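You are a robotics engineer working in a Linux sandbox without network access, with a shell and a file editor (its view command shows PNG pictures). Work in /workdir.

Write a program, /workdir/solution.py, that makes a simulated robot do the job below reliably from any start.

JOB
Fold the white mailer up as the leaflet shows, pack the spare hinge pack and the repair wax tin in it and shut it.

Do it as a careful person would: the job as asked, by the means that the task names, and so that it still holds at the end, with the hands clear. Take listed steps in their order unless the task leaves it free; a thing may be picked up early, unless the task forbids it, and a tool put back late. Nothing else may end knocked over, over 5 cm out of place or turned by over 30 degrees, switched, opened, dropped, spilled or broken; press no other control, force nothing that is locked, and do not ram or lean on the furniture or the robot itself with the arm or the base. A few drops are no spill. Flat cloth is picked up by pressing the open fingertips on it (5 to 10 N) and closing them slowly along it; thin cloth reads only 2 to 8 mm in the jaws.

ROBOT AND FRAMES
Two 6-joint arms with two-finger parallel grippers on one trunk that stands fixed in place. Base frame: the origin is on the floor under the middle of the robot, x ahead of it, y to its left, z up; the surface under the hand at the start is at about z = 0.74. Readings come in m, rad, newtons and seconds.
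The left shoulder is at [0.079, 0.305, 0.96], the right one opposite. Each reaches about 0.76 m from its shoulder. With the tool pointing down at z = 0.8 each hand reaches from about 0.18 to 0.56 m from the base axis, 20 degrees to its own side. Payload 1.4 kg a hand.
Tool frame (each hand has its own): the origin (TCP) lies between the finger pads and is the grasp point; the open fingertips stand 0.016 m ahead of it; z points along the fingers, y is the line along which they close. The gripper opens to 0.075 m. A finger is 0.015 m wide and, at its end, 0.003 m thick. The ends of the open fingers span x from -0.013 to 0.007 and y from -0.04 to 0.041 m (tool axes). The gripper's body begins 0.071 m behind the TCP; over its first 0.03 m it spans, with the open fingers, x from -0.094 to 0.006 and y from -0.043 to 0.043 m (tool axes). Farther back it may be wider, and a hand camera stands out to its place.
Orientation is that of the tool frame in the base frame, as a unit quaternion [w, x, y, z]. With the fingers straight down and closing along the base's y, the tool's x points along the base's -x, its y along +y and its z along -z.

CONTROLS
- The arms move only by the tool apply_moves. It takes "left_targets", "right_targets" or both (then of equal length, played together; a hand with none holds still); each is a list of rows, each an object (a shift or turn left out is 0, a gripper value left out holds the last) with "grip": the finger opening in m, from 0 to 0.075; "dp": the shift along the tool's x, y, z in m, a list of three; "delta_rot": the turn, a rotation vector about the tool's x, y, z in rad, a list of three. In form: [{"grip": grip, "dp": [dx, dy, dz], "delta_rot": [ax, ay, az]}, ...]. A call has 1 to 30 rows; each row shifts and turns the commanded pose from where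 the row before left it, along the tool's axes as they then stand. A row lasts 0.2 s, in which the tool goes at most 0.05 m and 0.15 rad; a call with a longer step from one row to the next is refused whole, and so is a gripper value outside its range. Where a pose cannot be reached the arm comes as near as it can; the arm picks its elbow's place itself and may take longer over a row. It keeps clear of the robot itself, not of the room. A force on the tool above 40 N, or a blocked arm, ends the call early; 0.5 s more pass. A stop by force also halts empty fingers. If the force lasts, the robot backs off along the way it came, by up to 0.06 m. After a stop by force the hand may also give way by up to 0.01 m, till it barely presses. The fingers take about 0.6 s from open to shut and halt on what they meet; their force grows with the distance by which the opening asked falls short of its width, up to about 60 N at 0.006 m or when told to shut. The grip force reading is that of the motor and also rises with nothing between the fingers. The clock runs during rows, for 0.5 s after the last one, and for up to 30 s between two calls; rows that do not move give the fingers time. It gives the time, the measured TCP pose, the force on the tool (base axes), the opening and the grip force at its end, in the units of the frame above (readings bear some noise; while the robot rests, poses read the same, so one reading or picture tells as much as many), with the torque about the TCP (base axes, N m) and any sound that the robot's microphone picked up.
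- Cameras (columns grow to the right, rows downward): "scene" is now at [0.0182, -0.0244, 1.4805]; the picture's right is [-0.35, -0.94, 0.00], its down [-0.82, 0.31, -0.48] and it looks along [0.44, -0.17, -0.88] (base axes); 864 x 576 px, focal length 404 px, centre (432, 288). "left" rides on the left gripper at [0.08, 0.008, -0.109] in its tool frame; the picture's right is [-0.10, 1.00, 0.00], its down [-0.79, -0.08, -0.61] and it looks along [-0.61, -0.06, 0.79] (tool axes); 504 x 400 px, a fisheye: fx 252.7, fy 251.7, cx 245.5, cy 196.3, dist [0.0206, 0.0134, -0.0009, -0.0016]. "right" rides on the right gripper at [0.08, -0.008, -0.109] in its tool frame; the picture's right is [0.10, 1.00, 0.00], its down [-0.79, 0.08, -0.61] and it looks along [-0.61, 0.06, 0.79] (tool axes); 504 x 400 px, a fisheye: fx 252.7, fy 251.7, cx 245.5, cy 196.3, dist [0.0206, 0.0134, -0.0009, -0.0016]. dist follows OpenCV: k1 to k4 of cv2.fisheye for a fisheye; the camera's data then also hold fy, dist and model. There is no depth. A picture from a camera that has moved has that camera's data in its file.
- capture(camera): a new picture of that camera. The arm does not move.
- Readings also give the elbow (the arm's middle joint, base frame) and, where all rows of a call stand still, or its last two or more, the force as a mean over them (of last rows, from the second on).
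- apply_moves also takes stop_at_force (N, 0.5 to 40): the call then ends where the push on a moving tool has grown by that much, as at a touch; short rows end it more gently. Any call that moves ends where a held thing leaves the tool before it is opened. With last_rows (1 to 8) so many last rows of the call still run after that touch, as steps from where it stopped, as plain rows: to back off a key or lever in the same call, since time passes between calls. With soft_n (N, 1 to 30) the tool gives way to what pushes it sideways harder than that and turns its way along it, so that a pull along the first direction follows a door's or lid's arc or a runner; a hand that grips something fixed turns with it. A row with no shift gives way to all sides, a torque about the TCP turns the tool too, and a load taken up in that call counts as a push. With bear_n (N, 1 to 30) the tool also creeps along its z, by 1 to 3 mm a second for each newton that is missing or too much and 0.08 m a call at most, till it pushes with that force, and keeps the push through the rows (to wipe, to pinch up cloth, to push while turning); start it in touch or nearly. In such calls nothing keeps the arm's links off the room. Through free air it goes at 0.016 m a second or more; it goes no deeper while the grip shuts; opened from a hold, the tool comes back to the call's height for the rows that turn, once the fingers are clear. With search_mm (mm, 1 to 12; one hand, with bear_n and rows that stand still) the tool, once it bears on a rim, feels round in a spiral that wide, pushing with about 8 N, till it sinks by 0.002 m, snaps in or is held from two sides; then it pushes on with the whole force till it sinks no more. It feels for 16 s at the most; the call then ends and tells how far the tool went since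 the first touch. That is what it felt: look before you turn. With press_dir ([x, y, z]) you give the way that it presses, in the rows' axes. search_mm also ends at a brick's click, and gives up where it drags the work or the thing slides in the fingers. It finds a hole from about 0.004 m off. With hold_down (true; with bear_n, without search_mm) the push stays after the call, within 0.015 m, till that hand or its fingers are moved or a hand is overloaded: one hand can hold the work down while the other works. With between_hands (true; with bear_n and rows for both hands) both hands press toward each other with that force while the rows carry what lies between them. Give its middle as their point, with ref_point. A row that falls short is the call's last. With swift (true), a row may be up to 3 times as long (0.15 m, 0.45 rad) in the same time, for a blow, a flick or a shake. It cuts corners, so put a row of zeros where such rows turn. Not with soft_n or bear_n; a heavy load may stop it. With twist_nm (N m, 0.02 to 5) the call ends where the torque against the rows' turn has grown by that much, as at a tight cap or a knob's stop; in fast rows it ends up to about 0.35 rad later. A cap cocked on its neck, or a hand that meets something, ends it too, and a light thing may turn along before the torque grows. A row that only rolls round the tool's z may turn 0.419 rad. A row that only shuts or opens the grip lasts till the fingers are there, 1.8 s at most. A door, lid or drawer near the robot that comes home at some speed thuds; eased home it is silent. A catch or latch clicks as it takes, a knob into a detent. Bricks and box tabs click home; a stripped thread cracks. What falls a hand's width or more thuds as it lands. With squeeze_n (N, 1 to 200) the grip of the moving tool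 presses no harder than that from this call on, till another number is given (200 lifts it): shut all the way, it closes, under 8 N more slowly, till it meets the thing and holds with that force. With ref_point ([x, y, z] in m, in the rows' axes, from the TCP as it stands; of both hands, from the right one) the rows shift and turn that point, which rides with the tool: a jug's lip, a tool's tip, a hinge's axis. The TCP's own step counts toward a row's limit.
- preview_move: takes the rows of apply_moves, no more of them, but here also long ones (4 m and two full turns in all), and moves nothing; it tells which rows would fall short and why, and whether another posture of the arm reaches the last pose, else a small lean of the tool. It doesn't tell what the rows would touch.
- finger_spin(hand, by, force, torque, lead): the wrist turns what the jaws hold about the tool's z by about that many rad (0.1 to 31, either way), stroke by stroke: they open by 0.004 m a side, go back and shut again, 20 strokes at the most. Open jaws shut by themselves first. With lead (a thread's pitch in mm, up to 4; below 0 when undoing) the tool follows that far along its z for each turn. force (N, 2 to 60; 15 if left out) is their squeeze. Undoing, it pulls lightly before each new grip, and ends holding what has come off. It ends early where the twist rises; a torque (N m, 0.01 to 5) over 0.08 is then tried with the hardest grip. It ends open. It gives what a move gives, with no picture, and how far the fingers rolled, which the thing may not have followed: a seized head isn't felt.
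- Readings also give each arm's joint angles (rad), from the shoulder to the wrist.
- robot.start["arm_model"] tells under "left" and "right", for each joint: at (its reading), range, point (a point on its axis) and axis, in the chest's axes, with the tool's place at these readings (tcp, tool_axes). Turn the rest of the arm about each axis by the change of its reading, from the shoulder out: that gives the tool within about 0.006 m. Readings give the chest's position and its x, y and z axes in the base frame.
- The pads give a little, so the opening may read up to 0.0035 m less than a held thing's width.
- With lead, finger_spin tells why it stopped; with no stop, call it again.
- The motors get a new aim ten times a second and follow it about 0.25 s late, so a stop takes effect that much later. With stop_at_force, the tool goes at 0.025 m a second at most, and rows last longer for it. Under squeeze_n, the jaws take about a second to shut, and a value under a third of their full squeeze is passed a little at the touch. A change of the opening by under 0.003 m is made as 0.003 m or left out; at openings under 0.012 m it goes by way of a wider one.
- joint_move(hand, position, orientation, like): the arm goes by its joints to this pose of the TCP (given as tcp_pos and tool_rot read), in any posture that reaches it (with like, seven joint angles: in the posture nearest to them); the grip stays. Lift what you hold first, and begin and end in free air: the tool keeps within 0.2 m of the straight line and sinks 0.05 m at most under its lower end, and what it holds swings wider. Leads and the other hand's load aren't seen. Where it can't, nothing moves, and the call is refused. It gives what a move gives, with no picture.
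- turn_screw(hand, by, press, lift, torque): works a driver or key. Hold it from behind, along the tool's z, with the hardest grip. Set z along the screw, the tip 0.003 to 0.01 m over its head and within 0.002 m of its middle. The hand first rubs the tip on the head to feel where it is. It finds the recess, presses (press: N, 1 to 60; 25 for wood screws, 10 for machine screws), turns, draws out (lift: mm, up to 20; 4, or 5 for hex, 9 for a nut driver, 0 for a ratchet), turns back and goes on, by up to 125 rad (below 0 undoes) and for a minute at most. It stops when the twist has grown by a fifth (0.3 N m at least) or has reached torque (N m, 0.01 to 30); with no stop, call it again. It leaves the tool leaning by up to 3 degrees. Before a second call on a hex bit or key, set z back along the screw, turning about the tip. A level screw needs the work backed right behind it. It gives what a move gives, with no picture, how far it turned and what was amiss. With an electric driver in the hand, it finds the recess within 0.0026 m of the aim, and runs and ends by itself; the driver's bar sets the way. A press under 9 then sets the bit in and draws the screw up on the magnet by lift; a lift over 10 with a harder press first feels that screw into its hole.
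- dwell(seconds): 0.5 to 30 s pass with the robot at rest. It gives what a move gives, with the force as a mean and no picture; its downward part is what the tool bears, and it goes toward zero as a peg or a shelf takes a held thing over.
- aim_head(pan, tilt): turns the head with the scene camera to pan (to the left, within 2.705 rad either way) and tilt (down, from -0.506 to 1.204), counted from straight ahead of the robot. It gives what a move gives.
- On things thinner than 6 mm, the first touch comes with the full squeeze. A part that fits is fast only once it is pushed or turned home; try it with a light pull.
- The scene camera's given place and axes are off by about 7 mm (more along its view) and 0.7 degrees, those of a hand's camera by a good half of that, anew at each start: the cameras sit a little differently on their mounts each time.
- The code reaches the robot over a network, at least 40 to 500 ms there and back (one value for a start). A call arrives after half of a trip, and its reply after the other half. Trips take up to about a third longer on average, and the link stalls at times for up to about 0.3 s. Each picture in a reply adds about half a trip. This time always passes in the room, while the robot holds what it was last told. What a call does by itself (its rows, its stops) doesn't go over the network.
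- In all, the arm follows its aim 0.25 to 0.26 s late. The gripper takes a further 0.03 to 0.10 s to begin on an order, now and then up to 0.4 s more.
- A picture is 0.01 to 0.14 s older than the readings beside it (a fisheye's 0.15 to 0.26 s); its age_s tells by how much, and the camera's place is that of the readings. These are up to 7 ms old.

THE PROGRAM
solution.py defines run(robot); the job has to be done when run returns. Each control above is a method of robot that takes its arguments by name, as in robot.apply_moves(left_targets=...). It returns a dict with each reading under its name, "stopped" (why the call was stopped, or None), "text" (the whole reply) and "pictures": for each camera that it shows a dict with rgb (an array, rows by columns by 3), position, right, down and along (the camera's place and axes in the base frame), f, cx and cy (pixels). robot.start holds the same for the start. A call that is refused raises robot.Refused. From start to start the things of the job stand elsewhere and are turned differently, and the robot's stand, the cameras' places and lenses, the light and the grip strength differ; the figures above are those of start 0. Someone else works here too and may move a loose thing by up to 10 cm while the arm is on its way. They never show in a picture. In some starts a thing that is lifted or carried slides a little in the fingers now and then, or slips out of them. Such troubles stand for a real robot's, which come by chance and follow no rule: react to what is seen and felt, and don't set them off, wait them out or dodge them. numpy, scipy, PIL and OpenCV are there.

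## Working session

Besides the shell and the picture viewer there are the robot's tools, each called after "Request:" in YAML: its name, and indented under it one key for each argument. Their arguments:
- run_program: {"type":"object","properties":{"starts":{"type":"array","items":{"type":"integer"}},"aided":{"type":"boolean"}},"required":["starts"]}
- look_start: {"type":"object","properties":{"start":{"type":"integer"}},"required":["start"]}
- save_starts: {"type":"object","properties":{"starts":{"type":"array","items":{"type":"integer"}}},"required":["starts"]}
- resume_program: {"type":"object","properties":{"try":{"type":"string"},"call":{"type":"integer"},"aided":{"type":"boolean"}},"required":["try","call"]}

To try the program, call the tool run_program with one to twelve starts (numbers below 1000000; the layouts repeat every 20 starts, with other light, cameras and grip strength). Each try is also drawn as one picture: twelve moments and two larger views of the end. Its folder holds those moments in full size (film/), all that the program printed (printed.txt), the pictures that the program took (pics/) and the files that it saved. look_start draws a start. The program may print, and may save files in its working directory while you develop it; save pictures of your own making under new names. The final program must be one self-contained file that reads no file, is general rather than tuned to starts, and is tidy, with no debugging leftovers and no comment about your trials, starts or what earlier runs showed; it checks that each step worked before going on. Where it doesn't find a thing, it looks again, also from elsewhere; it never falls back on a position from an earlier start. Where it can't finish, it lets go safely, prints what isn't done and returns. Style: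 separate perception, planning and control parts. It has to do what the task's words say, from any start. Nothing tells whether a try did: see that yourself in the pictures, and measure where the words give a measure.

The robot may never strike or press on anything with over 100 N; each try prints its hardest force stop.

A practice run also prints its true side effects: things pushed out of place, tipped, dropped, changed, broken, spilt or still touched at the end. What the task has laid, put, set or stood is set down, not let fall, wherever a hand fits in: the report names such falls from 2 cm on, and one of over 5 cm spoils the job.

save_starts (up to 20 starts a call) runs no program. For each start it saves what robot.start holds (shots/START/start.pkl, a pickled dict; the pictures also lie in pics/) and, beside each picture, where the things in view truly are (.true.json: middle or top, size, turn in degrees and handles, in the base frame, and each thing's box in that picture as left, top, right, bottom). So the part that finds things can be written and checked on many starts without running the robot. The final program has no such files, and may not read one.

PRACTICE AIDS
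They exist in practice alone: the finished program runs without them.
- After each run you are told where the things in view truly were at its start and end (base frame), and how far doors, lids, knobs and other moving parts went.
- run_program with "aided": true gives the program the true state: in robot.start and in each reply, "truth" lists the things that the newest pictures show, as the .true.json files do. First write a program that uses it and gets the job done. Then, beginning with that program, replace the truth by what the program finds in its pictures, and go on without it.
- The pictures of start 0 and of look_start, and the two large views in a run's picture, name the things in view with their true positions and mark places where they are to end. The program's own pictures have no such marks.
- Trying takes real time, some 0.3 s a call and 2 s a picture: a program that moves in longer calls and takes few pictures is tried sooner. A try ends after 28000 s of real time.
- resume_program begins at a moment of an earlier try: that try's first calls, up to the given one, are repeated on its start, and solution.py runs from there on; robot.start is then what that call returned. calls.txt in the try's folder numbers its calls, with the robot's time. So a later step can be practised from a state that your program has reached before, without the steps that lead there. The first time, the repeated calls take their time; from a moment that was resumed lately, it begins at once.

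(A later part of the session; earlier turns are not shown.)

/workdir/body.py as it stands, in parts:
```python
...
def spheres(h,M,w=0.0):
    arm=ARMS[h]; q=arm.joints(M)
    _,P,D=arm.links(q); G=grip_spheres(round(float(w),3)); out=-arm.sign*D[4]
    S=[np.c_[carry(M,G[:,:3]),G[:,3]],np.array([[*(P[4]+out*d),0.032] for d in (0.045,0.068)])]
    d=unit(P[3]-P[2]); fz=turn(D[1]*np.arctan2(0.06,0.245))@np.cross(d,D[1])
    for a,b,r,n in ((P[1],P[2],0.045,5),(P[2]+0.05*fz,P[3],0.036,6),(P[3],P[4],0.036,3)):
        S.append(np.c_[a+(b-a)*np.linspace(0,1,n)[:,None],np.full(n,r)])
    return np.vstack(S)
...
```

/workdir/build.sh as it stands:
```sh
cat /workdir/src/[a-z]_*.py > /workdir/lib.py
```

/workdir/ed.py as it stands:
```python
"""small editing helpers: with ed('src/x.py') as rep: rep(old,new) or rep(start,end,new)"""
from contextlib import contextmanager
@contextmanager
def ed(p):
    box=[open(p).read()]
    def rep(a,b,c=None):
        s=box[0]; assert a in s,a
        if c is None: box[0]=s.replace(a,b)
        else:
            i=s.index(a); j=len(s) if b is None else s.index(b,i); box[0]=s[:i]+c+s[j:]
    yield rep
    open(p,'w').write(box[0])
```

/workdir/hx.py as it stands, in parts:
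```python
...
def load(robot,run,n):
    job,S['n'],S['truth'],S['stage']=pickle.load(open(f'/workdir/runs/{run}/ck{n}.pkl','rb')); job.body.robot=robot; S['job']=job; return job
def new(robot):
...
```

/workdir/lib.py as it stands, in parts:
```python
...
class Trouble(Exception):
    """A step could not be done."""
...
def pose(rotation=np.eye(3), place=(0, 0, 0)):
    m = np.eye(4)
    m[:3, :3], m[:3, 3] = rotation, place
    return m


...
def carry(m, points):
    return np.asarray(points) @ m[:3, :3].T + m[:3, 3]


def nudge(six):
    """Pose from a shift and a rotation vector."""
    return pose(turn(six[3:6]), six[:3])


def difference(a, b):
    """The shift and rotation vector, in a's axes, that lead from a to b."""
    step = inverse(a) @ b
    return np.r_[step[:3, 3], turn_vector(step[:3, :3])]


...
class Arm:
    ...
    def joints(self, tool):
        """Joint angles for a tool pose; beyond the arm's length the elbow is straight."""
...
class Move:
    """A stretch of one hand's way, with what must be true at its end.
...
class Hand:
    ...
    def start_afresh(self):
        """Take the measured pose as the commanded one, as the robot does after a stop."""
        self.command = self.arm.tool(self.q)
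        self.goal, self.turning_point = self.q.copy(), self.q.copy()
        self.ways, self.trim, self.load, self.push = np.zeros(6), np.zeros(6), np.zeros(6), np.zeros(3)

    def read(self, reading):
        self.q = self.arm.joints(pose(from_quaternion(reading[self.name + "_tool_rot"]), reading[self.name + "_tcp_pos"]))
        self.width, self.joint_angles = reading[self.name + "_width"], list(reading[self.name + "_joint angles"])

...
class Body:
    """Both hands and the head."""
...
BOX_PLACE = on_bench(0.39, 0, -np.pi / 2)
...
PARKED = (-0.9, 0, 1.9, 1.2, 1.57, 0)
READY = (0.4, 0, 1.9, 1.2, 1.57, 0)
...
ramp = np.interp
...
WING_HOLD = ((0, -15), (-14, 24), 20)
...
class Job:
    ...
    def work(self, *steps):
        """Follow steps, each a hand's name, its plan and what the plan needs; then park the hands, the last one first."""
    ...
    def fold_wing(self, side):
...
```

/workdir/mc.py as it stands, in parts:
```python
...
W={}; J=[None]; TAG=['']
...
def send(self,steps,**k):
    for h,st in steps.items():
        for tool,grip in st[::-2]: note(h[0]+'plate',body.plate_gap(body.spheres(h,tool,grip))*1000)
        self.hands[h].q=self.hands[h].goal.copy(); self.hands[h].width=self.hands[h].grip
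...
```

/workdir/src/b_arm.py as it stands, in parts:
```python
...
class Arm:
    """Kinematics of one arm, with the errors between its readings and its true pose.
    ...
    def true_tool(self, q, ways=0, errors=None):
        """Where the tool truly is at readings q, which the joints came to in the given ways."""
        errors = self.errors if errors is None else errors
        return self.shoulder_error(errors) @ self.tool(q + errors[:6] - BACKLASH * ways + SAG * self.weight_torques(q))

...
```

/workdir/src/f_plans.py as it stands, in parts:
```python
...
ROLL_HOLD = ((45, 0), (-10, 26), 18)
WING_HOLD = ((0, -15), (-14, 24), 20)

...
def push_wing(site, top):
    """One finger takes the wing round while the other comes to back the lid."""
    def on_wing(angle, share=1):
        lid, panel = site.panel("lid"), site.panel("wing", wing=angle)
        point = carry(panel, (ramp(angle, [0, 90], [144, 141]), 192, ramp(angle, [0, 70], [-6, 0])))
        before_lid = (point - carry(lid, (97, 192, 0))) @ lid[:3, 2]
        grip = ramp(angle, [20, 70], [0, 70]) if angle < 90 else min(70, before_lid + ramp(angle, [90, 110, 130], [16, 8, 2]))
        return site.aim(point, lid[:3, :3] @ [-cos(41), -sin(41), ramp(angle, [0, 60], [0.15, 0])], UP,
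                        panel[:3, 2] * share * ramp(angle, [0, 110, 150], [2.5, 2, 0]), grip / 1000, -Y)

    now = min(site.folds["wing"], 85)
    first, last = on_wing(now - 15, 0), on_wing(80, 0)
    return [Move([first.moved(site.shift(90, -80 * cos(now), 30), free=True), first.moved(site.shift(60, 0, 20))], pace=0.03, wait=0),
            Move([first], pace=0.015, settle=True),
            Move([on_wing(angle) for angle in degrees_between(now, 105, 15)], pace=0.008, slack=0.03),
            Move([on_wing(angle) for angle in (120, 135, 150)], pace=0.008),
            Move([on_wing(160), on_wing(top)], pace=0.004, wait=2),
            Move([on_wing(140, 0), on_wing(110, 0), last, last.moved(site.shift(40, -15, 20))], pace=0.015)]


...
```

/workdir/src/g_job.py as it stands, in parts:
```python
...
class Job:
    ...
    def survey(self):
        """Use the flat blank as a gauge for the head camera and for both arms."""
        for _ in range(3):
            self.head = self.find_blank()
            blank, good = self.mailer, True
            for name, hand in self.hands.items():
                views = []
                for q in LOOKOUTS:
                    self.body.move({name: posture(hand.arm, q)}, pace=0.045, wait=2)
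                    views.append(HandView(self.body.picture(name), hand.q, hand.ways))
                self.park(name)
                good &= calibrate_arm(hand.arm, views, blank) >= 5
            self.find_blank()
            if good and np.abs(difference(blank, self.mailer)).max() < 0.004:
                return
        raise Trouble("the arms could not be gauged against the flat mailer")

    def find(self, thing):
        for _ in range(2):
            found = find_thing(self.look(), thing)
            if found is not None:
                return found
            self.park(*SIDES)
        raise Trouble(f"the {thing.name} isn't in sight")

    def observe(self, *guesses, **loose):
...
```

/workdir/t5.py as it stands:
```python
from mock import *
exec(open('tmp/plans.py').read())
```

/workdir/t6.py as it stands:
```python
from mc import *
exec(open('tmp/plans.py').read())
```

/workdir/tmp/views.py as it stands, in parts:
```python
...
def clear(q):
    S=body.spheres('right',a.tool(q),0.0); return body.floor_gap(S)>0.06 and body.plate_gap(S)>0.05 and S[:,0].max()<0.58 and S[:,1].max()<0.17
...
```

```bash
cd /workdir && cat > tmp/e.py <<'EOF'
import sys; sys.path.insert(0,'/workdir')
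from ed import ed
with ed('src/f_plans.py') as rep:
    rep('''        point = carry(panel, (ramp(angle, [0, 90], [144, 141]), 192, ramp(angle, [0, 70], [-6, 0])))
        before_lid = (point - carry(lid, (97, 192, 0))) @ lid[:3, 2]''','''        point = carry(panel, (ramp(angle, [0, 90], [144, 137]), 200, ramp(angle, [0, 70], [-6, 0])))
        before_lid = (point - carry(lid, (97, 200, 0))) @ lid[:3, 2]''')
    rep('''            Move([on_wing(angle) for angle in (120, 135, 150)], pace=0.008),
''','''            *(Move([on_wing(angle)], pace=0.006) for angle in (120, 135, 150)),
''')
EOF
python tmp/e.py; sh build.sh; python t5.py wing; python t6.py wing; cat > solution.py <<'EOF'
import sys; sys.path.insert(0,'/workdir')
from hx import *
@guard
def run(robot):
    job=load(robot,'072_start16',779)
    job.fold_wing('left'); job.fold_wing('right')
EOF
```

```text
wing
    m4 | l:L=-1(f38@1/2)
    m5 | l:L=-1(f38@0/2)
    m6 | l:L=-1(f38@0/3)
    m7 | l:L=-1(f38@0/9)
wing         rplate=17(m0) llean=8(m0)
```

Request:
resume_program:
  try: "072_start16"
  call: 779
  aided: true

```text
start 16: the program ran to its end; ended at 1845 s after 89 calls; force stops 0; side effects: none; picture: runs/074_start16/film.png
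truly, at the start (base frame, m): white mailer middle [0.445, -0.268, 0.741], turned 9.0 degrees; spare hinge pack middle [0.372, 0.167, 0.75], turned 140.0 degrees; white mailer inside top [0.444, -0.264, 0.743], turned 9.0 degrees; repair wax tin middle [0.437, -0.516, 0.749], turned 80.0 degrees; white mailer left lid wing middle [0.293, -0.093, 0.741], turned to 0.0 degrees (shut 90.0, open 0.0); white mailer tuck flap middle [0.398, 0.018, 0.741], turned to -0.0 degrees (shut 90.0, open 0.0); white mailer lid middle [0.413, -0.075, 0.741], turned to 0.0 degrees (shut 90.0, open 0.0); white mailer left front ear middle [0.328, -0.387, 0.741], turned to -0.0 degrees (shut 90.0, open 0.0); white mailer left back ear middle [0.296, -0.194, 0.741], turned to 0.0 degrees (shut 90.0, open 0.0); white mailer left wall top middle [0.27, -0.297, 0.741], turned to 0.0 degrees (shut 90.0, open 0.0); white mailer left inner wall middle [0.236, -0.303, 0.741], turned to 0.0 degrees (shut 90.0, open 0.0); white mailer left outer wall middle [0.306, -0.291, 0.741], turned to 0.0 degrees (shut 90.0, open 0.0); white mailer back wall middle [0.429, -0.171, 0.741], turned to -0.0 degrees (shut 90.0, open 0.0); white mailer front wall middle [0.461, -0.366, 0.741], turned to 0.0 degrees (shut 90.0, open 0.0); white mailer right lid wing middle [0.533, -0.054, 0.741], turned to 0.0 degrees (shut 90.0, open 0.0); white mailer right back ear middle [0.562, -0.15, 0.741], turned to 0.0 degrees (shut 90.0, open 0.0)
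truly, at the end (base frame, m): white mailer middle [0.372, 0.0, 0.741], turned -87.0 degrees; spare hinge pack middle [0.373, 0.039, 0.753], turned -178.0 degrees; white mailer inside top [0.376, 0.001, 0.743], turned -87.0 degrees; repair wax tin middle [0.375, -0.04, 0.752], turned 107.0 degrees; white mailer left wall top middle [0.366, 0.106, 0.807], turned to 89.6 degrees (shut 90.0, open 0.0); white mailer left lid wing middle [0.411, 0.098, 0.873], turned to 92.8 degrees (shut 90.0, open 0.0); white mailer right wall top middle [0.377, -0.105, 0.807], turned to 88.1 degrees (shut 90.0, open 0.0); white mailer right lid wing middle [0.446, -0.117, 0.873], turned to 1.3 degrees (shut 90.0, open 0.0); white mailer left outer wall middle [0.366, 0.109, 0.774], turned to 89.6 degrees (shut 90.0, open 0.0)
truly, parts that move: white mailer left lid wing turns from 90 (shut) to 0 (open) degrees: 0 at the start, 0 to 167.6 on the way, 92.8 at the end; white mailer tuck flap turns from 90 (shut) to 0 (open) degrees: -0 at the start, -1.4 to -0 on the way, -1.1 at the end; white mailer lid turns from 90 (shut) to 0 (open) degrees: 0 at the start, -1.4 to 10.4 on the way, -1.3 at the end; white mailer left front ear turns from 90 (shut) to 0 (open) degrees: -0 at the start, -0 to -0 on the way, -0 at the end; white mailer left back ear turns from 90 (shut) to 0 (open) degrees: 0 at the start, 0 to 0 on the way, 0 at the end; white mailer left wall top turns from 90 (shut) to 0 (open) degrees: 0 at the start, 0 to 89.7 on the way, 89.6 at the end; white mailer left inner wall turns from 90 (shut) to 0 (open) degrees: 0 at the start, 0 to 89.7 on the way, 89.7 at the end; white mailer left outer wall turns from 90 (shut) to 0 (open) degrees: 0 at the start, 0 to 89.6 on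 the way, 89.6 at the end
```

```bash
cd /workdir && cut -c1-150 runs/074_start16/trace.txt
```

```text
779 l push_wing 170
      781 m0 r[27,-57,89] m[4,-3,-3] P[0,0,0] F[0,0,2] w0.0 
      782 m1 r[2,-19,9] m[0,-1,-1] P[0,0,0] F[2,-3,2] w0.0 
      783 m2 r[2,-19,6] m[2,-4,3] P[0,0,-3] F[5,-6,10] w0.0 
      784 m3 r[2,-20,5] m[2,-5,2] P[0,0,-8] F[3,-5,14] w0.0 
      785 m4 r[4,-24,1] m[4,-9,-2] P[0,0,-20] F[3,-4,26] w0.0 
      787 m0 l[202,87,152] m[1,0,-2] P[0,0,0] F[-2,-6,1] w0.0 
      791 m1 l[141,88,137] m[0,1,3] P[0,0,0] F[-1,-4,0] w0.0 
      792 m2 l[101,53,139] m[13,23,2] P[-2,1,0] F[6,9,-1] w50.4 
      793 m3 l[100,56,130] m[22,23,-7] P[-1,1,0] F[10,7,0] w42.0 
      794 m4 l[81,58,134] m[11,18,-2] P[-1,1,0] F[5,-2,1] w32.6 
      795 m5 l[72,61,134] m[9,14,-2] P[0,0,0] F[3,-3,1] w24.5 
      796 m6 l[63,70,133] m[6,9,-3] P[0,0,0] F[1,-4,1] w11.8 
  ! 797 the right forearm leant on something, up to 6 N
      797 m7 l[145,22,156] m[0,8,0] P[0,0,0] F[1,6,-1] w70.1 
   see 384,6,-87(12,5,-0) m90 lw20
806 l push_wing 174
      808 m0 r[26,-61,88] m[4,-7,-4] P[0,0,0] F[1,0,1] w0.0 
      809 m1 r[2,-19,9] m[0,-1,-1] P[0,0,0] F[1,-4,1] w0.0 
      810 m2 r[2,-19,6] m[2,-4,3] P[0,0,-3] F[4,-5,10] w0.0 
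      811 m3 r[3,-20,5] m[3,-5,2] P[0,0,-8] F[5,-6,16] w0.0 
      812 m4 r[5,-25,-1] m[5,-10,-4] P[0,0,-20] F[3,-5,26] w0.0 
      814 m0 l[202,66,156] m[-2,0,1] P[0,0,0] F[-1,-5,0] w0.0 
      815 m1 l[143,65,135] m[-1,-1,0] P[0,0,0] F[3,5,-1] w0.0 
      816 m2 l[90,23,134] m[2,-2,0] P[-2,1,0] F[3,4,0] w50.4 
      817 m3 l[81,29,134] m[2,0,-1] P[-1,1,0] F[2,5,-2] w42.5 
      818 m4 l[75,36,133] m[5,2,-2] P[-1,1,0] F[3,-5,2] w32.6 
      819 m5 l[73,45,133] m[10,3,-2] P[0,0,0] F[4,-5,1] w23.5 
      820 m6 l[63,59,132] m[6,1,-3] P[0,0,0] F[1,-4,1] w12.5 
      821 m7 l[144,9,153] m[-2,0,-2] P[0,0,0] F[0,3,-2] w69.6 
   see 384,6,-87(12,5,-0) m84 lw95(93)
830 r push_wing 170
      832 m0 l[29,-60,93] m[7,-5,1] P[0,0,0] F[0,0,2] w0.0 
      835 m1 l[1,-17,9] m[-1,2,-1] P[0,0,0] F[0,0,2] w0.0 
      836 m2 l[1,-17,6] m[1,-2,3] P[0,0,-3] F[6,-7,11] w0.0 
      837 m3 l[2,-17,5] m[2,-2,2] P[0,0,-8] F[5,-6,16] w0.0 
  ! 838 left hand out of reach, approached as far as the arm can: row 3 (row 3: the arm would meet the robot's body; short by 0.005 m and 0.017 rad)
      839 m4 l[1,-16,7] m[-5,3,7] P[0,0,0] F[2,-2,8] w0.0 
   see 384,6,-87(12,5,-0) m85 rw2
844 r push_wing 174
      846 m0 l[29,-60,89] m[6,-5,-3] P[0,0,0] F[0,1,3] w0.0 
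      847 m1 l[3,-20,10] m[1,-1,0] P[0,0,0] F[2,-4,1] w0.0 
      848 m2 l[3,-20,6] m[3,-5,3] P[0,0,-3] F[6,-6,10] w0.0 
      849 m3 l[4,-21,5] m[3,-6,2] P[0,0,-8] F[5,-5,15] w0.0 
  ! 850 left hand out of reach, approached as far as the arm can: row 3 (row 3: the arm would meet the robot's body; short by 0.015 m and 0.052 rad)
      851 m4 l[3,-20,7] m[-2,3,4] P[0,0,0] F[2,-3,8] w0.0 
   see 384,6,-87(12,5,-0) m85 rw1
856 r push_wing 177
      858 m0 l[30,-59,89] m[7,-4,-3] P[0,0,0] F[0,1,2] w0.0 
      859 m1 l[3,-20,10] m[1,-2,0] P[0,0,0] F[2,-3,1] w0.0 
      860 m2 l[2,-19,6] m[2,-4,3] P[0,0,-3] F[5,-7,11] w0.0 
      861 m3 l[3,-20,5] m[2,-5,2] P[0,0,-8] F[5,-3,14] w0.0 
  ! 862 left hand out of reach, approached as far as the arm can: row 3 (row 3: the arm would meet the robot's body; short by 0.017 m and 0.052 rad)
      863 m4 l[2,-19,7] m[-3,2,5] P[0,0,0] F[2,-2,6] w0.0 
   see 384,6,-87(12,6,-0) m85 rw1
TROUBLE 868 the lid's right wing doesn't stay in
```

```bash
cd /workdir && cat mc.py; cat dry.py; cat scan.py | head -40; cat body.py | head -40
```

```text
"""reach margins of the plans under arm errors"""
import sys, io, contextlib, lib, body
from lib import *
W={}; J=[None]; TAG=['']
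def note(k,v,big=False):
    if k not in W or (v>W[k][0] if big else v<W[k][0]): W[k]=(v,TAG[0])
def send(self,steps,**k):
    for h,st in steps.items():
        for tool,grip in st[::-2]: note(h[0]+'plate',body.plate_gap(body.spheres(h,tool,grip))*1000)
        self.hands[h].q=self.hands[h].goal.copy(); self.hands[h].width=self.hands[h].grip
_rf=Hand.readings_for
def readings_for(self,aim):
    try: q=_rf(self,aim)
    except Trouble:
        W.setdefault('FAIL',[]).append(self.name[0]+TAG[0]+':q%d'%(1+np.minimum((q:=self.arm.joints(aim.tool)-self.arm.errors[:6])-JOINT_LOW,JOINT_HIGH-q).argmin())); raise
    note(self.name[0]+'lean',np.degrees(np.linalg.norm(turn_vector(self.arm.true_tool(q)[:3,:3].T@aim.rotation))),True); return q
_play=Body.play
def play(self,name,moves):
    for i,m in enumerate(moves):
        TAG[0]=f'm{i}'; _play(self,name,[replace(m,jaws=(-1,1),slack=9,pace=0.02)])
    TAG[0]='out'
Body.send=send; Body.settle=Body.anchor=lambda *a,**k:None; Body.play=play; Hand.take_up_load=lambda *a:None; Hand.readings_for=readings_for
class R: start={f'{h}_{k}':v for h,s in SIDES.items() for k,v in (('tool_rot',[0,0,1,0]),('tcp_pos',[.3,-.3*s,.95]),('width',0),('joint angles',[]))}
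def sample(i):
    rng=np.random.default_rng(i); job=Job(R); J[0]=job; sg=lambda: rng.choice([-1,1]); frame=np.array([0.009*(-1)**(i//2),0.007*sg(),0])
    for hand in job.hands.values():
        a=hand.arm; a.errors[:6]=[0,0,0.005,0.1*(-1)**i,0.04*sg(),0.06*sg()]; home=np.array([0.1,0.136,1.8,1.2,1.567,0.1])
        a.errors[6:9]=(a.tool(home)-a.true_tool(home))[:3,3]+frame; hand.q=np.array(PARKED); hand.start_afresh()
    return job,nudge([0.008*sg(),-0.008*(-1)**(i//2+1),0,0,0,0.05*sg()])
def sides(*names): return {f'{s}_{p}':90 for s in names for p in('outer','top','inner','front_ear','back_ear')}
def trial(title,steps,ignore,place=BOX_PLACE,after={},**folds):
    if len(sys.argv)>1 and not any(title.startswith(a) for a in sys.argv[1:]): return
    W.clear()
    for i in range(12):
        job,off=sample(i); job.mailer=place@off; job.folds.update(folds); TAG[0]='in'
        with contextlib.redirect_stdout(io.StringIO()): job.work(*steps)
    print(f'{title:12}',' '.join(f'{k}={v[0]:.0f}({v[1]})' for k,v in W.items() if k!='FAIL' and (v[0]<25 if 'plate' in k else v[0]>1)),*W.get('FAIL',[]))
"""dry run of solution.py on a perfect mock robot: dry.py START"""
import sys, os, json, io, contextlib, importlib.util; sys.path.insert(0,'/workdir')
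from dev import *
class Mock:
    class Refused(Exception): pass
    def __init__(s,n):
        s.start=pickle.load(open(f'/workdir/shots/{n}/start.pkl','rb')); s.start['truth']=json.load(open(f'/workdir/shots/{n}/pics/000_scene.true.json'))['things']
        s.M={h:T(q2R(s.start[h+'_tool_rot']),s.start[h+'_tcp_pos']) for h in ('left','right')}; s.g={h:0.075 for h in s.M}; s.trace=[]
    def rep(s):
        r=dict(s.start); r['text']='time_s: 0'
        for h,M in s.M.items(): r[h+'_tcp_pos']=M[:3,3].tolist(); r[h+'_tool_rot']=R2q(M[:3,:3]); r[h+'_width']=s.g[h]
        return r
    def apply_moves(s,left_targets=None,right_targets=None,**k):
        for h,rows in (('left',left_targets),('right',right_targets)):
            for r in rows or []:
                s.M[h]=s.M[h]@T(rv(r.get('delta_rot',[0,0,0])),r.get('dp',[0,0,0])); s.g[h]=r.get('grip',s.g[h])
        return s.rep()
    def __getattr__(s,n): return lambda **k: s.rep()
if __name__=='__main__':
    sp=importlib.util.spec_from_file_location('sol','/workdir/solution.py'); m=importlib.util.module_from_spec(sp); sp.loader.exec_module(m)
    os.chdir('/workdir/tmp'); f=io.StringIO()
    with contextlib.redirect_stdout(f): m.run(Mock(int(sys.argv[1])))
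    print('\n'.join(f.getvalue().strip().split('\n')[-int(sys.argv[2]) if len(sys.argv)>2 else -5:]))
"""scan.py title 'old|new1|new2' ... : textual variants of lib.py through t6 (reach) and optionally t5 (clearance)"""
import sys,itertools,subprocess,os,shutil
from concurrent.futures import ThreadPoolExecutor
src=open('lib.py').read(); plans=open('tmp/plans.py').read(); both=sys.argv[1]=='-c'; args=sys.argv[1+both:]
titles=args[0].split(','); V=[a.split('|') for a in args[1:]]
for v in V: assert v[0] in src or v[0] in plans,v[0]
def one(k):
    i,c=k; d=f'tmp/v{i}'; os.makedirs(d+'/tmp',exist_ok=True); s,p=src,plans
    for v,n in zip(V,c): s=s.replace(v[0],n); p=p.replace(v[0],n)
    open(d+'/lib.py','w').write(s); open(d+'/tmp/plans.py','w').write(p)
    for f in('t5.py','t6.py','mc.py','mock.py','body.py'): shutil.copy(f,d)
    o=''.join(subprocess.run(['python',t,*titles],cwd=d,capture_output=True,text=True).stdout for t in ['t6.py']+['t5.py']*both)
    shutil.rmtree(d); return ' / '.join(c)+' => '+' '.join(o.split())
with ThreadPoolExecutor(2) as ex:
    for r in ex.map(one,enumerate(itertools.product(*[v[1:] for v in V]))): print(r[:420])
"""sphere model of the arm"""
from lib import *
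from functools import lru_cache
@lru_cache(None)
def grip_spheres(w=0.0):
    S=[]
    for s in (-1,1):
        for z,xs,r,y in ((12,(-3,),4,2),(2,(-3,),5,3),(-10,(-2,-13),6,4),(-22,(-3,-16,-28),8,5),(-36,(-5,-22,-40),10,8),(-52,(-7,-30,-62),12,13)):
            S+=[(x,s*(y+w*500),z,r) for x in xs]
    S+=[(x,y,-84,16) for x in (-78,-44,-10) for y in (-28,0,28)]
    S+=[(-44,0,z,31) for z in (-105,-130,-160)]
    S+=[(x,0,-127,12) for x in (0,25,50,70)]+[(92,0,-120,19)]
    return np.array(S,float)/1000
ARMS={h:Arm(h) for h in SIDES}
NAMES=['f%d'%z for s in (0,1) for z,n in ((4,1),(14,1),(26,2),(38,3),(52,3),(68,3)) for _ in range(n)]+['body']*9+['mot']*3+['stalk']*4+['cam']+['q5']*2+['arm']*14
def spheres(h,M,w=0.0):
    arm=ARMS[h]; q=arm.joints(M)
    _,P,D=arm.links(q); G=grip_spheres(round(float(w),3)); out=-arm.sign*D[4]
    S=[np.c_[carry(M,G[:,:3]),G[:,3]],np.array([[*(P[4]+out*d),0.032] for d in (0.045,0.068)])]
    d=unit(P[3]-P[2]); fz=turn(D[1]*np.arctan2(0.06,0.245))@np.cross(d,D[1])
    for a,b,r,n in ((P[1],P[2],0.045,5),(P[2]+0.05*fz,P[3],0.036,6),(P[3],P[4],0.036,3)):
        S.append(np.c_[a+(b-a)*np.linspace(0,1,n)[:,None],np.full(n,r)])
    return np.vstack(S)
def gap(A,Bs): return (np.linalg.norm(A[:,None,:3]-Bs[None,:,:3],axis=-1)-A[:,None,3]-Bs[None,:,3]).min()
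def plate_gap(S):
    S=S[:-14]; lo=np.array([-0.078,-0.405,0.86]); hi=np.array([0.145,0.405,0.893])
    return (np.linalg.norm(S[:,:3]-np.clip(S[:,:3],lo,hi),axis=1)-S[:,3]).min()
def floor_gap(S,z=0.74): return (S[:,2]-S[:,3]).min()-z
```

```bash
cd /workdir && cat > t7.py <<'EOF'
"""as t6, but with the arms as they were gauged in the runs and the mailer at the worst of its tolerance"""
import mc,glob,pickle,copy,re
from mc import *
ARMS=[]
for d in sorted(glob.glob('runs/0[6-9]*_start*')+glob.glob('runs/1*_start*')):
    cks=sorted(glob.glob(d+'/ck*.pkl'),key=lambda f:int(re.findall(r'ck(\d+)',f)[0]))
    if cks and int(d[5:8])>=68:
        e={h:v.arm.errors for h,v in pickle.load(open(cks[0],'rb'))[0].hands.items()}
        if not any(np.allclose(e['left'],x['left'],atol=2e-3) for _,x in ARMS): ARMS.append((d[5:],e))
def sample(i):
    job=Job(R); J[0]=job; name,e=ARMS[i//2]
    for h,hand in job.hands.items(): hand.arm.errors=e[h].copy(); hand.q=np.array(PARKED); hand.start_afresh()
    s=(-1)**i; return job,nudge([0.006*(-1)**(i//2),0.009*s,0,0,0,0.06*(-1)**(i//4)])
def trial(title,steps,ignore,place=BOX_PLACE,after={},**folds):
    if len(sys.argv)>1 and not any(title.startswith(a) for a in sys.argv[1:]): return
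    W.clear()
    for i in range(2*len(ARMS)):
        job,off=sample(i); job.mailer=place@off; job.folds.update(folds); TAG[0]='in'
        with contextlib.redirect_stdout(io.StringIO()): job.work(*steps)
    print(f'{title:12}',' '.join(f'{k}={v[0]:.0f}({v[1]})' for k,v in W.items() if k!='FAIL' and (v[0]<30 if 'plate' in k else v[0]>1)),*W.get('FAIL',[]))
exec(open('tmp/plans.py').read())
EOF
time python t7.py; cat > tmp/a.py <<'EOF'
import sys; sys.path.insert(0,'/workdir')
from mc import *
import pickle
job=pickle.load(open('runs/074_start16/ck830.pkl','rb'))[0]; W.clear(); job.work(('left',hold_floor,*WING_HOLD)); print(W)
job=pickle.load(open('runs/072_start16/ck847.pkl','rb'))[0]; W.clear(); job.work(('left',hold_floor,*WING_HOLD)); print(W)
EOF
python tmp/a.py
```

```text
{'llean': (np.float64(0.051349727887707045), 'out'), 'lplate': (np.float64(12.392707241894449), 'm0')}
{'llean': (np.float64(0.05111040840018747), 'out'), 'lplate': (np.float64(16.936074809605575), 'm0')}Traceback (most recent call last):
  File "/workdir/t7.py", line 6, in <module>
    cks=sorted(glob.glob(d+'/ck*.pkl'),key=lambda f:int(re.findall(r'ck(\d+)',f)[0]))
  File "/workdir/t7.py", line 6, in <lambda>
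    cks=sorted(glob.glob(d+'/ck*.pkl'),key=lambda f:int(re.findall(r'ck(\d+)',f)[0]))
                                                        ~~~~~~~~~~~~~~~~~~~~~~~~^^^
IndexError: list index out of range

real	0m0.961s
user	0m0.450s
sys	0m0.156s
```

```bash
cd /workdir && sed -i "s#glob.glob(d+'/ck\*.pkl')#glob.glob(d+'/ck[0-9]*.pkl')#" t7.py; cat > tmp/a.py <<'EOF'
import sys; sys.path.insert(0,'/workdir')
from mc import *
import pickle,mc
L=[]
def send2(self,steps,**k):
    for h,st in steps.items():
        for tool,grip in st:
            S=body.spheres(h,tool,grip); G=S[:-14]; i=(G[:,0]-G[:,3]).argmin(); L.append((TAG[0],body.NAMES[i],np.round(G[i]*1000),np.round(body.ARMS[h].joints(tool),2),np.round(tool[:3,3],3)))
    send(self,steps)
Body.send=send2
for f in ('074_start16/ck830','074_start16/ck844','072_start16/ck847'):
    L.clear(); job=pickle.load(open(f'runs/{f}.pkl','rb'))[0]; job.work(('left',hold_floor,*WING_HOLD)); print(f)
    for l in L:
        if l[0] in('m3','m4'): print(*l)
EOF
python tmp/a.py; grep -rh "meet the robot" runs/*/trace.txt runs/*/printed.txt | sort | uniq | cut -c1-200
```

```text
074_start16/ck830
m3 cam [204.  16. 821.  19.] [0.78 0.62 2.1  0.   1.67 0.89] [0.332 0.006 0.742]
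m3 cam [198.  23. 817.  19.] [0.78 0.63 2.11 0.03 1.67 0.89] [0.323 0.015 0.733]
m3 cam [198.  23. 817.  19.] [0.78 0.63 2.11 0.03 1.67 0.89] [0.323 0.015 0.733]
m4 cam [188.  33. 811.  19.] [0.78 0.66 2.12 0.07 1.67 0.88] [0.309 0.03  0.721]
m4 cam [179.  44. 807.  19.] [0.78 0.68 2.14 0.11 1.68 0.88] [0.295 0.045 0.711]
m4 cam [169.  54. 803.  19.] [0.78 0.7  2.15 0.15 1.68 0.87] [0.281 0.061 0.701]
m4 cam [169.  54. 803.  19.] [0.78 0.7  2.15 0.15 1.68 0.87] [0.281 0.061 0.701]
074_start16/ck844
m3 cam [204.  16. 821.  19.] [0.78 0.62 2.1  0.   1.67 0.89] [0.332 0.006 0.742]
m3 cam [198.  23. 817.  19.] [0.78 0.63 2.11 0.03 1.67 0.89] [0.323 0.015 0.733]
m3 cam [198.  23. 817.  19.] [0.78 0.63 2.11 0.03 1.67 0.89] [0.323 0.015 0.733]
m4 cam [188.  33. 811.  19.] [0.78 0.66 2.12 0.07 1.67 0.88] [0.309 0.03  0.721]
m4 cam [179.  44. 807.  19.] [0.78 0.68 2.14 0.11 1.68 0.88] [0.295 0.045 0.711]
m4 cam [169.  54. 803.  19.] [0.78 0.7  2.15 0.15 1.68 0.87] [0.281 0.061 0.701]
m4 cam [169.  54. 803.  19.] [0.78 0.7  2.15 0.15 1.68 0.87] [0.281 0.061 0.701]
072_start16/ck847
m3 cam [209.  23. 821.  19.] [0.76 0.63 2.09 0.   1.64 0.83] [0.337 0.006 0.741]
m3 cam [203.  29. 817.  19.] [0.76 0.65 2.09 0.03 1.64 0.83] [0.328 0.015 0.733]
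m3 cam [203.  29. 817.  19.] [0.76 0.65 2.09 0.03 1.64 0.83] [0.328 0.015 0.733]
m4 cam [193.  40. 811.  19.] [0.76 0.67 2.11 0.07 1.65 0.82] [0.314 0.03  0.721]
m4 cam [184.  50. 807.  19.] [0.76 0.69 2.12 0.11 1.65 0.82] [0.3   0.045 0.71 ]
m4 cam [174.  60. 803.  19.] [0.76 0.71 2.13 0.15 1.66 0.81] [0.285 0.061 0.701]
m4 cam [174.  60. 803.  19.] [0.76 0.71 2.13 0.15 1.66 0.81] [0.285 0.061 0.701]
  ! 117 right hand out of reach, approached as far as the arm can: row 2 (row 2: the arm would meet the robot's body; short by 0.006 m and 0.017 rad)
  ! 120 right hand out of reach, approached as far as the arm can: row 4 (row 4: the arm would meet the robot's body; short by 0.008 m and 0.035 rad)
  ! 164 right hand out of reach, approached as far as the arm can: row 13 (row 13: the arm would meet the robot's body; short by 0.014 m and 0.052 rad)
  ! 188 right hand out of reach, approached as far as the arm can: row 13 (row 13: the arm would meet the robot's body; short by 0.012 m and 0.052 rad)
  ! 2 right hand out of reach, approached as far as the arm can: row 13 (row 13: the arm would meet the robot's body; short by 0.011 m and 0.035 rad)
  ! 212 right hand out of reach, approached as far as the arm can: row 13 (row 13: the arm would meet the robot's body; short by 0.014 m and 0.07 rad)
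  ! 227 right hand out of reach, approached as far as the arm can: row 5 (row 5: the arm would meet the robot's body; short by 0.01 m and 0.0 rad)
  ! 236 right hand out of reach, approached as far as the arm can: row 13 (row 13: the arm would meet the robot's body; short by 0.014 m and 0.07 rad)
  ! 259 right hand out of reach, approached as far as the arm can: row 13 (row 13: the arm would meet the robot's body; short by 0.014 m and 0.07 rad)
  ! 283 right hand out of reach, approached as far as the arm can: row 13 (row 13: the arm would meet the robot's body; short by 0.014 m and 0.07 rad)
  ! 307 right hand out of reach, approached as far as the arm can: row 13 (row 13: the arm would meet the robot's body; short by 0.015 m and 0.07 rad)
  ! 330 right hand out of reach, approached as far as the arm can: row 13 (row 13: the arm would meet the robot's body; short by 0.014 m and 0.07 rad)
  ! 494 left hand out of reach, approached as far as the arm can: row 14 (row 14: the arm would meet the robot's body; short by 0.015 m and 0.052 rad)
  ! 495 left hand out of reach, approached as far as the arm can: row 4 (row 4: the arm would meet the robot's body; short by 0.017 m and 0.017 rad)
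  ! 522 right hand out of reach, approached as far as the arm can: row 2 (row 2: the arm would meet the robot's body; short by 0.011 m and 0.035 rad)
  ! 643 left hand out of reach, approached as far as the arm can: row 1 (row 1: the arm would meet the robot's body; short by 0.005 m and 0.017 rad)
  ! 838 left hand out of reach, approached as far as the arm can: row 3 (row 3: the arm would meet the robot's body; short by 0.005 m and 0.017 rad)
  ! 850 left hand out of reach, approached as far as the arm can: row 3 (row 3: the arm would meet the robot's body; short by 0.015 m and 0.052 rad)
  ! 862 left hand out of reach, approached as far as the arm can: row 3 (row 3: the arm would meet the robot's body; short by 0.017 m and 0.052 rad)
right hand would fall short: row 2 (row 2: the arm would meet the robot's body; short by 0.049 m and 0.0 rad; no clear posture reaches the last pose from here)
```

```bash
cd /workdir && sed -i 's/lo=np.array(\[-0.078,-0.405,0.86\])/lo=np.array([-0.078,-0.405,0.5])/' body.py && cat > tmp/e.py <<'EOF'
import sys; sys.path.insert(0,'/workdir')
from ed import ed
with ed('src/f_plans.py') as rep:
    rep('''        point = carry(panel, (ramp(angle, [0, 90], [144, 137]), 200, ramp(angle, [0, 70], [-6, 0])))
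        before_lid = (point - carry(lid, (97, 200, 0))) @ lid[:3, 2]''','''        point = carry(panel, (ramp(angle, [45, 105], [144, 139]), ramp(angle, [60, 120], [190, 196]), ramp(angle, [0, 70], [-6, 0])))
        before_lid = (point - lid[:3, 3]) @ lid[:3, 2]''')
EOF
python tmp/e.py; sh build.sh; time python t7.py
```

```text
lift front   rlean=3(m9) rplate=5(m7)
push front   rplate=19(m1)
shift1       
lift back    lplate=15(m4)
push back    rlean=1(out)
shift2       
back ear     
front ear    
straighten   rplate=7(out)
lift side    
roll side    lplate=11(m0) rplate=1(m2)
reroll       lplate=11(m0) rplate=1(m2)
reroll2      lplate=11(m0) rplate=1(m2)
seat         
lock         rplate=1(m5)
pack         lplate=23(m4)
pack         lplate=28(m4)
pack         lplate=28(m4)
pack         
aside        
wing         rplate=5(m4) llean=11(m0)
tuck         rlean=2(m0) rm0:q6 rm0:q6
shut         rlean=10(m0)
reshut       
view         
real	0m44.138s
user	0m42.948s
sys	0m0.066s
```

```bash
cd /workdir && cat src/b_arm.py | sed -n 1,79p; cat > tmp/a.py <<'EOF'
import sys; sys.path.insert(0,'/workdir'); sys.argv=['x','none']
exec(open('t7.py').read())
for n,e in ARMS:
    o=[]
    for h in e:
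        a=Arm(h); a.errors=e[h]; q=np.array([0.7,0.5,2.0,0.4,1.6,0.8]); o.append((a.true_tool(q)-a.tool(q))[:3,3])
    print(n,*[np.round(e[h][:9]*1000) for h in e],'|',np.round(np.mean([e[h][6:9] for h in e],0)*1000),*np.round(np.array(o)*1000))
EOF
python tmp/a.py
```

```text
# ----------------------------------------------------------------- arm model

TIP = np.array([-0.003, 0, 0.016])
JOINT_LOW = np.array([-2.58, -1.536, 0.37, -1.536, 0.035, -2.059])
JOINT_HIGH = np.array([3.0, 2.059, 3.054, 1.536, 3.107, 2.059])
BACKLASH = np.array([2.9, 1.5, 0, 1.6, 2.3, 2.6]) * 1e-3
SAG = np.array([0, 3.1, -2.0, 12.8, 21, -5]) * 1e-3
FLIP = np.diag([-1.0, 1.0, -1.0])


class Arm:
    """Kinematics of one arm, with the errors between its readings and its true pose.

    errors holds six joint offsets, the shoulder's displacement and the hand camera's.
    """
    USUAL = np.r_[np.zeros(10), -0.012, np.zeros(7)]
    SPREAD = np.r_[0.008, 0.005, 0.008, 0.055, 0.03, 0.04,
                   0.018, 0.012, 0.005, 0.003, 0.005, 0.012,
                   0.003, 0.003, 0.007, 0.005, 0.005, 0.005]

    def __init__(self, name):
        self.sign = SIDES[name]
        self.shoulder = np.array([0.06, -0.3 * self.sign, 0.96])
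        self.errors = self.USUAL.copy()

    def links(self, q):
        """Tool pose, and a point on each joint's axis with that axis."""
        s, quarter = self.sign, np.pi / 2
        upper = pose(turn([0, 0, s * q[0]]), self.shoulder) @ pose(turn([0, q[1], 0]), [0.02, 0, 0])
        fore = upper @ pose(turn([0, q[2] - quarter, 0]), [0, 0, 0.264])
        wrist = fore @ pose(turn([0, q[3] - quarter, 0]), [0.245, 0, 0.06])
        hand = wrist @ pose(turn([-s * (q[4] - quarter), 0, 0]), [0, 0, -0.074])
        tool = hand @ pose(turn([0, 0, -s * q[5]])) @ pose(FLIP, [-0.044, 0, -0.166])
        points = np.array([self.shoulder] + [m[:3, 3] for m in (upper, fore, wrist, hand, hand)])
        pitch = upper[:3, 1]
        return tool, points, np.array([[0, 0, s], pitch, pitch, pitch, -s * wrist[:3, 0], -s * hand[:3, 2]])

    def tool(self, q):
        return self.links(q)[0]

    def joints(self, tool):
        """Joint angles for a tool pose; beyond the arm's length the elbow is straight."""
        s, rotation = self.sign, tool[:3, :3] @ FLIP
        hand = tool[:3, 3] + rotation @ [0.044, 0, 0.166] - self.shoulder
        heading = np.arctan2(hand[1], hand[0])
        m = turn([0, 0, -heading]) @ rotation
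        pitch = np.arctan2(m[0, 2], m[2, 2])
        out, up = np.hypot(*hand[:2]) - 0.02 + 0.074 * np.sin(pitch), hand[2] + 0.074 * np.cos(pitch)
        upper, fore = 0.264, np.hypot(0.245, 0.06)
        cosine = (out ** 2 + up ** 2 - upper ** 2 - fore ** 2) / (2 * upper * fore)
        bend = np.arccos(np.clip(cosine, -1, 1))
        lift = np.arctan2(out, up) - np.arctan2(fore * np.sin(bend), upper + fore * np.cos(bend))
        elbow = bend + np.arctan2(0.06, 0.245)
        return np.array([s * heading, lift, elbow, pitch - lift - elbow + np.pi,
                         np.pi / 2 + s * np.arcsin(np.clip(m[1, 2], -1, 1)), -s * np.arctan2(m[1, 0], m[1, 1])])

    def levers(self, q, at):
        """How the tool's point 'at' moves with each joint (6 x 3)."""
        tool, points, directions = self.links(q)
        return np.cross(directions, carry(tool, at) - points)

    def weight_torques(self, q):
        return -10 * self.levers(q, [-0.03, 0, -0.13])[:, 2]

    def shoulder_error(self, errors):
        return pose(place=self.shoulder) @ nudge(errors[6:12]) @ pose(place=-self.shoulder)

    def true_tool(self, q, ways=0, errors=None):
        """Where the tool truly is at readings q, which the joints came to in the given ways."""
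        errors = self.errors if errors is None else errors
        return self.shoulder_error(errors) @ self.tool(q + errors[:6] - BACKLASH * ways + SAG * self.weight_torques(q))

    def readings_for(self, tool, margin=0.02):
        """The joint readings at which the tool is truly at this pose, or None if there are none."""
        q = self.joints(inverse(self.shoulder_error(self.errors)) @ tool)
        q = q - self.errors[:6] - SAG * self.weight_torques(q)
        return q if np.all((q > JOINT_LOW + margin) & (q < JOINT_HIGH - margin)) else None


068_start0 [  1.   9.  11. -18.  10.   8.  -7.  -2.   1.] [ 2.  6. 10. 48. 26. 32.  7. -1. -2.] | [-0. -2. -0.] [-5. -3. -0.] [-1.  9. -4.]
068_start15 [  0.  -5.   3.  97. -16.  11.  20.  -7.  -5.] [  1.   9.   1. -15.  11. -39.  -5.  -6.   1.] | [ 8. -6. -2.] [  1. -20.  -5.] [-0. -5.  1.]
068_start7 [  2.   0.   4. -15.   6.  -1. -10.   3.   0.] [  2.   1.   8.  82.  27. -54.  10.   2.  -5.] | [ 0.  2. -2.] [-8.  5.  1.] [-3. 22. -7.]
070_start15 [  0.  -6.   3.  99. -16.  11.  20.  -7.  -6.] [  1.   7.   1. -13.  10. -40.  -5.  -6.   0.] | [ 8. -7. -3.] [  1. -20.  -5.] [-0. -5.  0.]
072_start16 [ 0.  4.  7. 16. -7. 46. 18.  3. -1.] [  2.   4.  11.  33.  23. -49.  22.   2.  -1.] | [20.  3. -1.] [14.  1. -2.] [16. 14. -4.]
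072_start17 [ 0.  3. -4. -7. -3. 47. -0.  4. -1.] [  3.   8.  -6. -37.  41.  -0.  -8.   4.   1.] | [-4.  4. -0.] [3. 8. 0.] [ 4. -0.  2.]
072_start19 [-2.  2. -1. 13. 24. -5.  5.  3. -1.] [ 5. -1.  5. 33. -3. 57. 21.  6. -1.] | [13.  4. -1.] [ 9. -5. -2.] [11.  5. -1.]
```

```bash
cd /workdir && cat > tmp/e.py <<'EOF'
import sys; sys.path.insert(0,'/workdir')
from ed import ed
with ed('src/g_job.py') as rep:
    rep('''            if good and np.abs(difference(blank, self.mailer)).max() < 0.004:
                return
        raise Trouble("the arms could not be gauged against the flat mailer")
''','''            if good and np.abs(difference(blank, self.mailer)).max() < 0.004:
                return self.centre_frame()
        raise Trouble("the arms could not be gauged against the flat mailer")

    def centre_frame(self):
        """Shift the head camera's frame onto the arms' readings, by which the robot keeps clear of its trunk."""
        arms, q = [hand.arm for hand in self.hands.values()], np.array(READY)
        shift = np.mean([(arm.tool(q) - arm.true_tool(q))[:3, 3] for arm in arms], axis=0) * [1, 1, 0]
        self.head, self.mailer = pose(place=shift) @ self.head, pose(place=shift) @ self.mailer
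        for arm in arms:
            arm.errors[6:9] += shift
''')
with ed('src/f_plans.py') as rep:
    rep('WING_HOLD = ((0, -15), (-14, 24), 20)','WING_HOLD = ((0, -15), (-14, 24), 14)')
with ed('t7.py') as rep:
    rep("    s=(-1)**i;","    job.head=job.mailer=np.eye(4); job.centre_frame()\n    s=(-1)**i;")
EOF
python tmp/e.py; sh build.sh; sed -i "s/'t6.py','mc.py'/'t6.py','t7.py','mc.py'/; s/\['t6.py'\]+/['t7.py']+/" scan.py; sed -i "s#glob.glob('runs/0\[6-9\]\*_start\*')+glob.glob('runs/1\*_start\*')#glob.glob('/workdir/runs/*_start*')#; s#int(d\[5:8\])>=68#int(d[14:17])>=68#; s#d\[5:\],e#d[14:],e#" t7.py; python t7.py
```

```text
lift front   rlean=2(m9) rplate=3(m7)
push front   rplate=22(m2)
shift1       
lift back    lplate=29(m4)
push back    
shift2       
back ear     
front ear    
straighten   rplate=14(out)
lift side    
roll side    lplate=21(m0) rplate=0(m2)
reroll       lplate=21(m0) rplate=0(m2)
reroll2      lplate=21(m0) rplate=0(m2)
seat         
lock         rplate=0(m5)
pack         
pack         
pack         
pack         
aside        rplate=28(out)
wing         rplate=12(m0) llean=10(m0)
tuck         rlean=1(m2)
shut         rlean=11(m0)
reshut       
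view         
```

```bash
cd /workdir; python - <<'EOF'
import json,glob
for n in range(20):
    T={}
    for f in glob.glob(f'/workdir/shots/{n}/pics/*.true.json'):
        for t in json.load(open(f))['things']: T[t['name']]=t
    print(n,[(k,[round(x,3) for x in v['centre']],v.get('size'),v.get('yaw')) for k,v in T.items() if 'mailer' not in k and 'pack' not in k and 'tin' not in k])
EOF
python scan.py 'lift front' '"front": (55, 10, 38, -10)|"front": (55, 10, 38, -10)|"front": (55, 4, 38, -10)|"front": (55, 0, 38, -10)' '(x, 107 * way, CARD / 2), (-cos(slant), -sin(slant), 0), -Y, grip=grip)|(x, 107 * way, CARD / 2), (-cos(slant), -sin(slant), 0), -Y, grip=grip)|(x, 102 * way, CARD / 2), (-cos(slant), -sin(slant), 0), -Y, grip=grip)'; python scan.py -c 'roll side,lock' '-5, z), lean(0, 28)|-5, z), lean(0, 28)|-5, z), lean(0, 24)|0, z), lean(0, 26)' 'astride(site, 0, 15, 18)|astride(site, 0, 15, 18)|astride(site, 0, 15, 14)'
```

```text
0 []
1 []
2 []
3 []
4 []
5 []
6 []
7 []
8 []
9 []
10 []
11 []
12 []
13 []
14 []
15 []
16 []
17 []
18 []
19 []
"front": (55, 10, 38, -10) / (x, 107 * way, CARD / 2), (-cos(slant), -sin(slant), 0), -Y, grip=grip) => lift front rlean=2(m9) rplate=3(m7)
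"front": (55, 10, 38, -10) / (x, 102 * way, CARD / 2), (-cos(slant), -sin(slant), 0), -Y, grip=grip) => lift front rlean=3(m9) rplate=8(m7)
"front": (55, 4, 38, -10) / (x, 107 * way, CARD / 2), (-cos(slant), -sin(slant), 0), -Y, grip=grip) => lift front rplate=-11(m7)
"front": (55, 4, 38, -10) / (x, 102 * way, CARD / 2), (-cos(slant), -sin(slant), 0), -Y, grip=grip) => lift front rplate=-6(m7)
"front": (55, 0, 38, -10) / (x, 107 * way, CARD / 2), (-cos(slant), -sin(slant), 0), -Y, grip=grip) => lift front rplate=-19(m7)
"front": (55, 0, 38, -10) / (x, 102 * way, CARD / 2), (-cos(slant), -sin(slant), 0), -Y, grip=grip) => lift front rplate=-14(m7)
-5, z), lean(0, 28) / astride(site, 0, 15, 18) => roll side lplate=21(m0) rplate=0(m2) lock rplate=0(m5) roll side back_off | r:ro=7(f38@0/7) r:rt=8(f38@1/7) r:ri=8(f38@0/7) lock m2 | r:rfe=9(f38@5/7) m3 | r:rfe=-5(f38@9/10) r:rbe=1(f38@9/10) m4 | r:rfe=-5(f38@0/1) r:rbe=5(f38@0/1) m5 | r:rfe=-5(f38@0/8) r:rbe=3(f38@5/8) m6 | r:rfe=-5(f38@0/4) r:rbe=3(f38@0/4) back_off | r:ro=7(f38@0/7) r:rt=8(f38@1/7) r:ri=8(f38@0/7
-5, z), lean(0, 28) / astride(site, 0, 15, 14) => roll side lplate=21(m0) rplate=11(m2) lock rplate=11(m5) roll side back_off | r:ro=7(f38@0/7) r:rt=8(f38@1/7) r:ri=8(f38@0/7) lock m2 | r:rfe=9(f38@5/7) m3 | r:rfe=-5(f38@9/10) r:rbe=1(f38@9/10) m4 | r:rfe=-5(f38@0/1) r:rbe=5(f38@0/1) m5 | r:rfe=-5(f38@0/7) r:rbe=3(f38@4/7) m6 | r:rfe=-5(f38@0/3) r:rbe=3(f38@0/3) back_off | r:ro=7(f38@0/7) r:rt=8(f38@1/7) r:ri=8(f38@0
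-5, z), lean(0, 24) / astride(site, 0, 15, 18) => roll side lplate=21(m0) rplate=10(m2) lock rplate=10(m5) roll side back_off | r:ro=7(f38@0/7) r:rt=8(f38@1/7) r:ri=8(f38@0/7) lock m2 | r:rfe=9(f38@5/7) m3 | r:rfe=-5(f38@9/10) r:rbe=0(f38@7/10) m4 | r:rfe=-5(f38@0/1) r:rbe=3(f38@0/1) m5 | r:rfe=-5(f38@0/8) r:rbe=1(f38@6/8) m6 | r:rfe=-5(f38@0/4) r:rbe=1(f38@0/4) back_off | r:ro=7(f38@0/7) r:rt=8(f38@1/7) r:ri=8(f38@0
-5, z), lean(0, 24) / astride(site, 0, 15, 14) => roll side lplate=21(m0) rplate=20(m2) lock rplate=20(m5) roll side back_off | r:ro=7(f38@0/7) r:rt=8(f38@1/7) r:ri=8(f38@0/7) lock m2 | r:rfe=9(f38@5/7) m3 | r:rfe=-5(f38@9/10) r:rbe=0(f38@7/10) m4 | r:rfe=-5(f38@0/1) r:rbe=3(f38@0/1) m5 | r:rfe=-5(f38@0/7) r:rbe=1(f38@5/7) m6 | r:rfe=-5(f38@0/3) r:rbe=1(f38@0/3) back_off | r:ro=7(f38@0/7) r:rt=8(f38@1/7) r:ri=8(f38@0
0, z), lean(0, 26) / astride(site, 0, 15, 18) => roll side lplate=21(m0) rplate=10(m2) lock rplate=10(m5) roll side back_off | r:ro=7(f38@0/7) r:rt=8(f38@1/7) r:ri=8(f38@0/7) lock m2 | r:rfe=9(f38@5/7) m3 | r:rfe=-5(f38@9/10) r:rbe=-2(f38@9/10) m4 | r:rfe=-5(f38@0/1) m5 | r:rfe=-5(f38@0/8) r:rbe=0(f38@5/8) m6 | r:rfe=-5(f38@0/4) r:rbe=0(f38@0/4) back_off | r:ro=7(f38@0/7) r:rt=8(f38@1/7) r:ri=8(f38@0/7)
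0, z), lean(0, 26) / astride(site, 0, 15, 14) => roll side lplate=21(m0) rplate=20(m2) lock rplate=20(m5) roll side back_off | r:ro=7(f38@0/7) r:rt=8(f38@1/7) r:ri=8(f38@0/7) lock m2 | r:rfe=9(f38@5/7) m3 | r:rfe=-5(f38@9/10) r:rbe=-2(f38@9/10) m4 | r:rfe=-5(f38@0/1) m5 | r:rfe=-5(f38@0/7) r:rbe=0(f38@4/7) m6 | r:rfe=-5(f38@0/3) r:rbe=0(f38@0/3) back_off | r:ro=7(f38@0/7) r:rt=8(f38@1/7) r:ri=8(f38@0/7)
```

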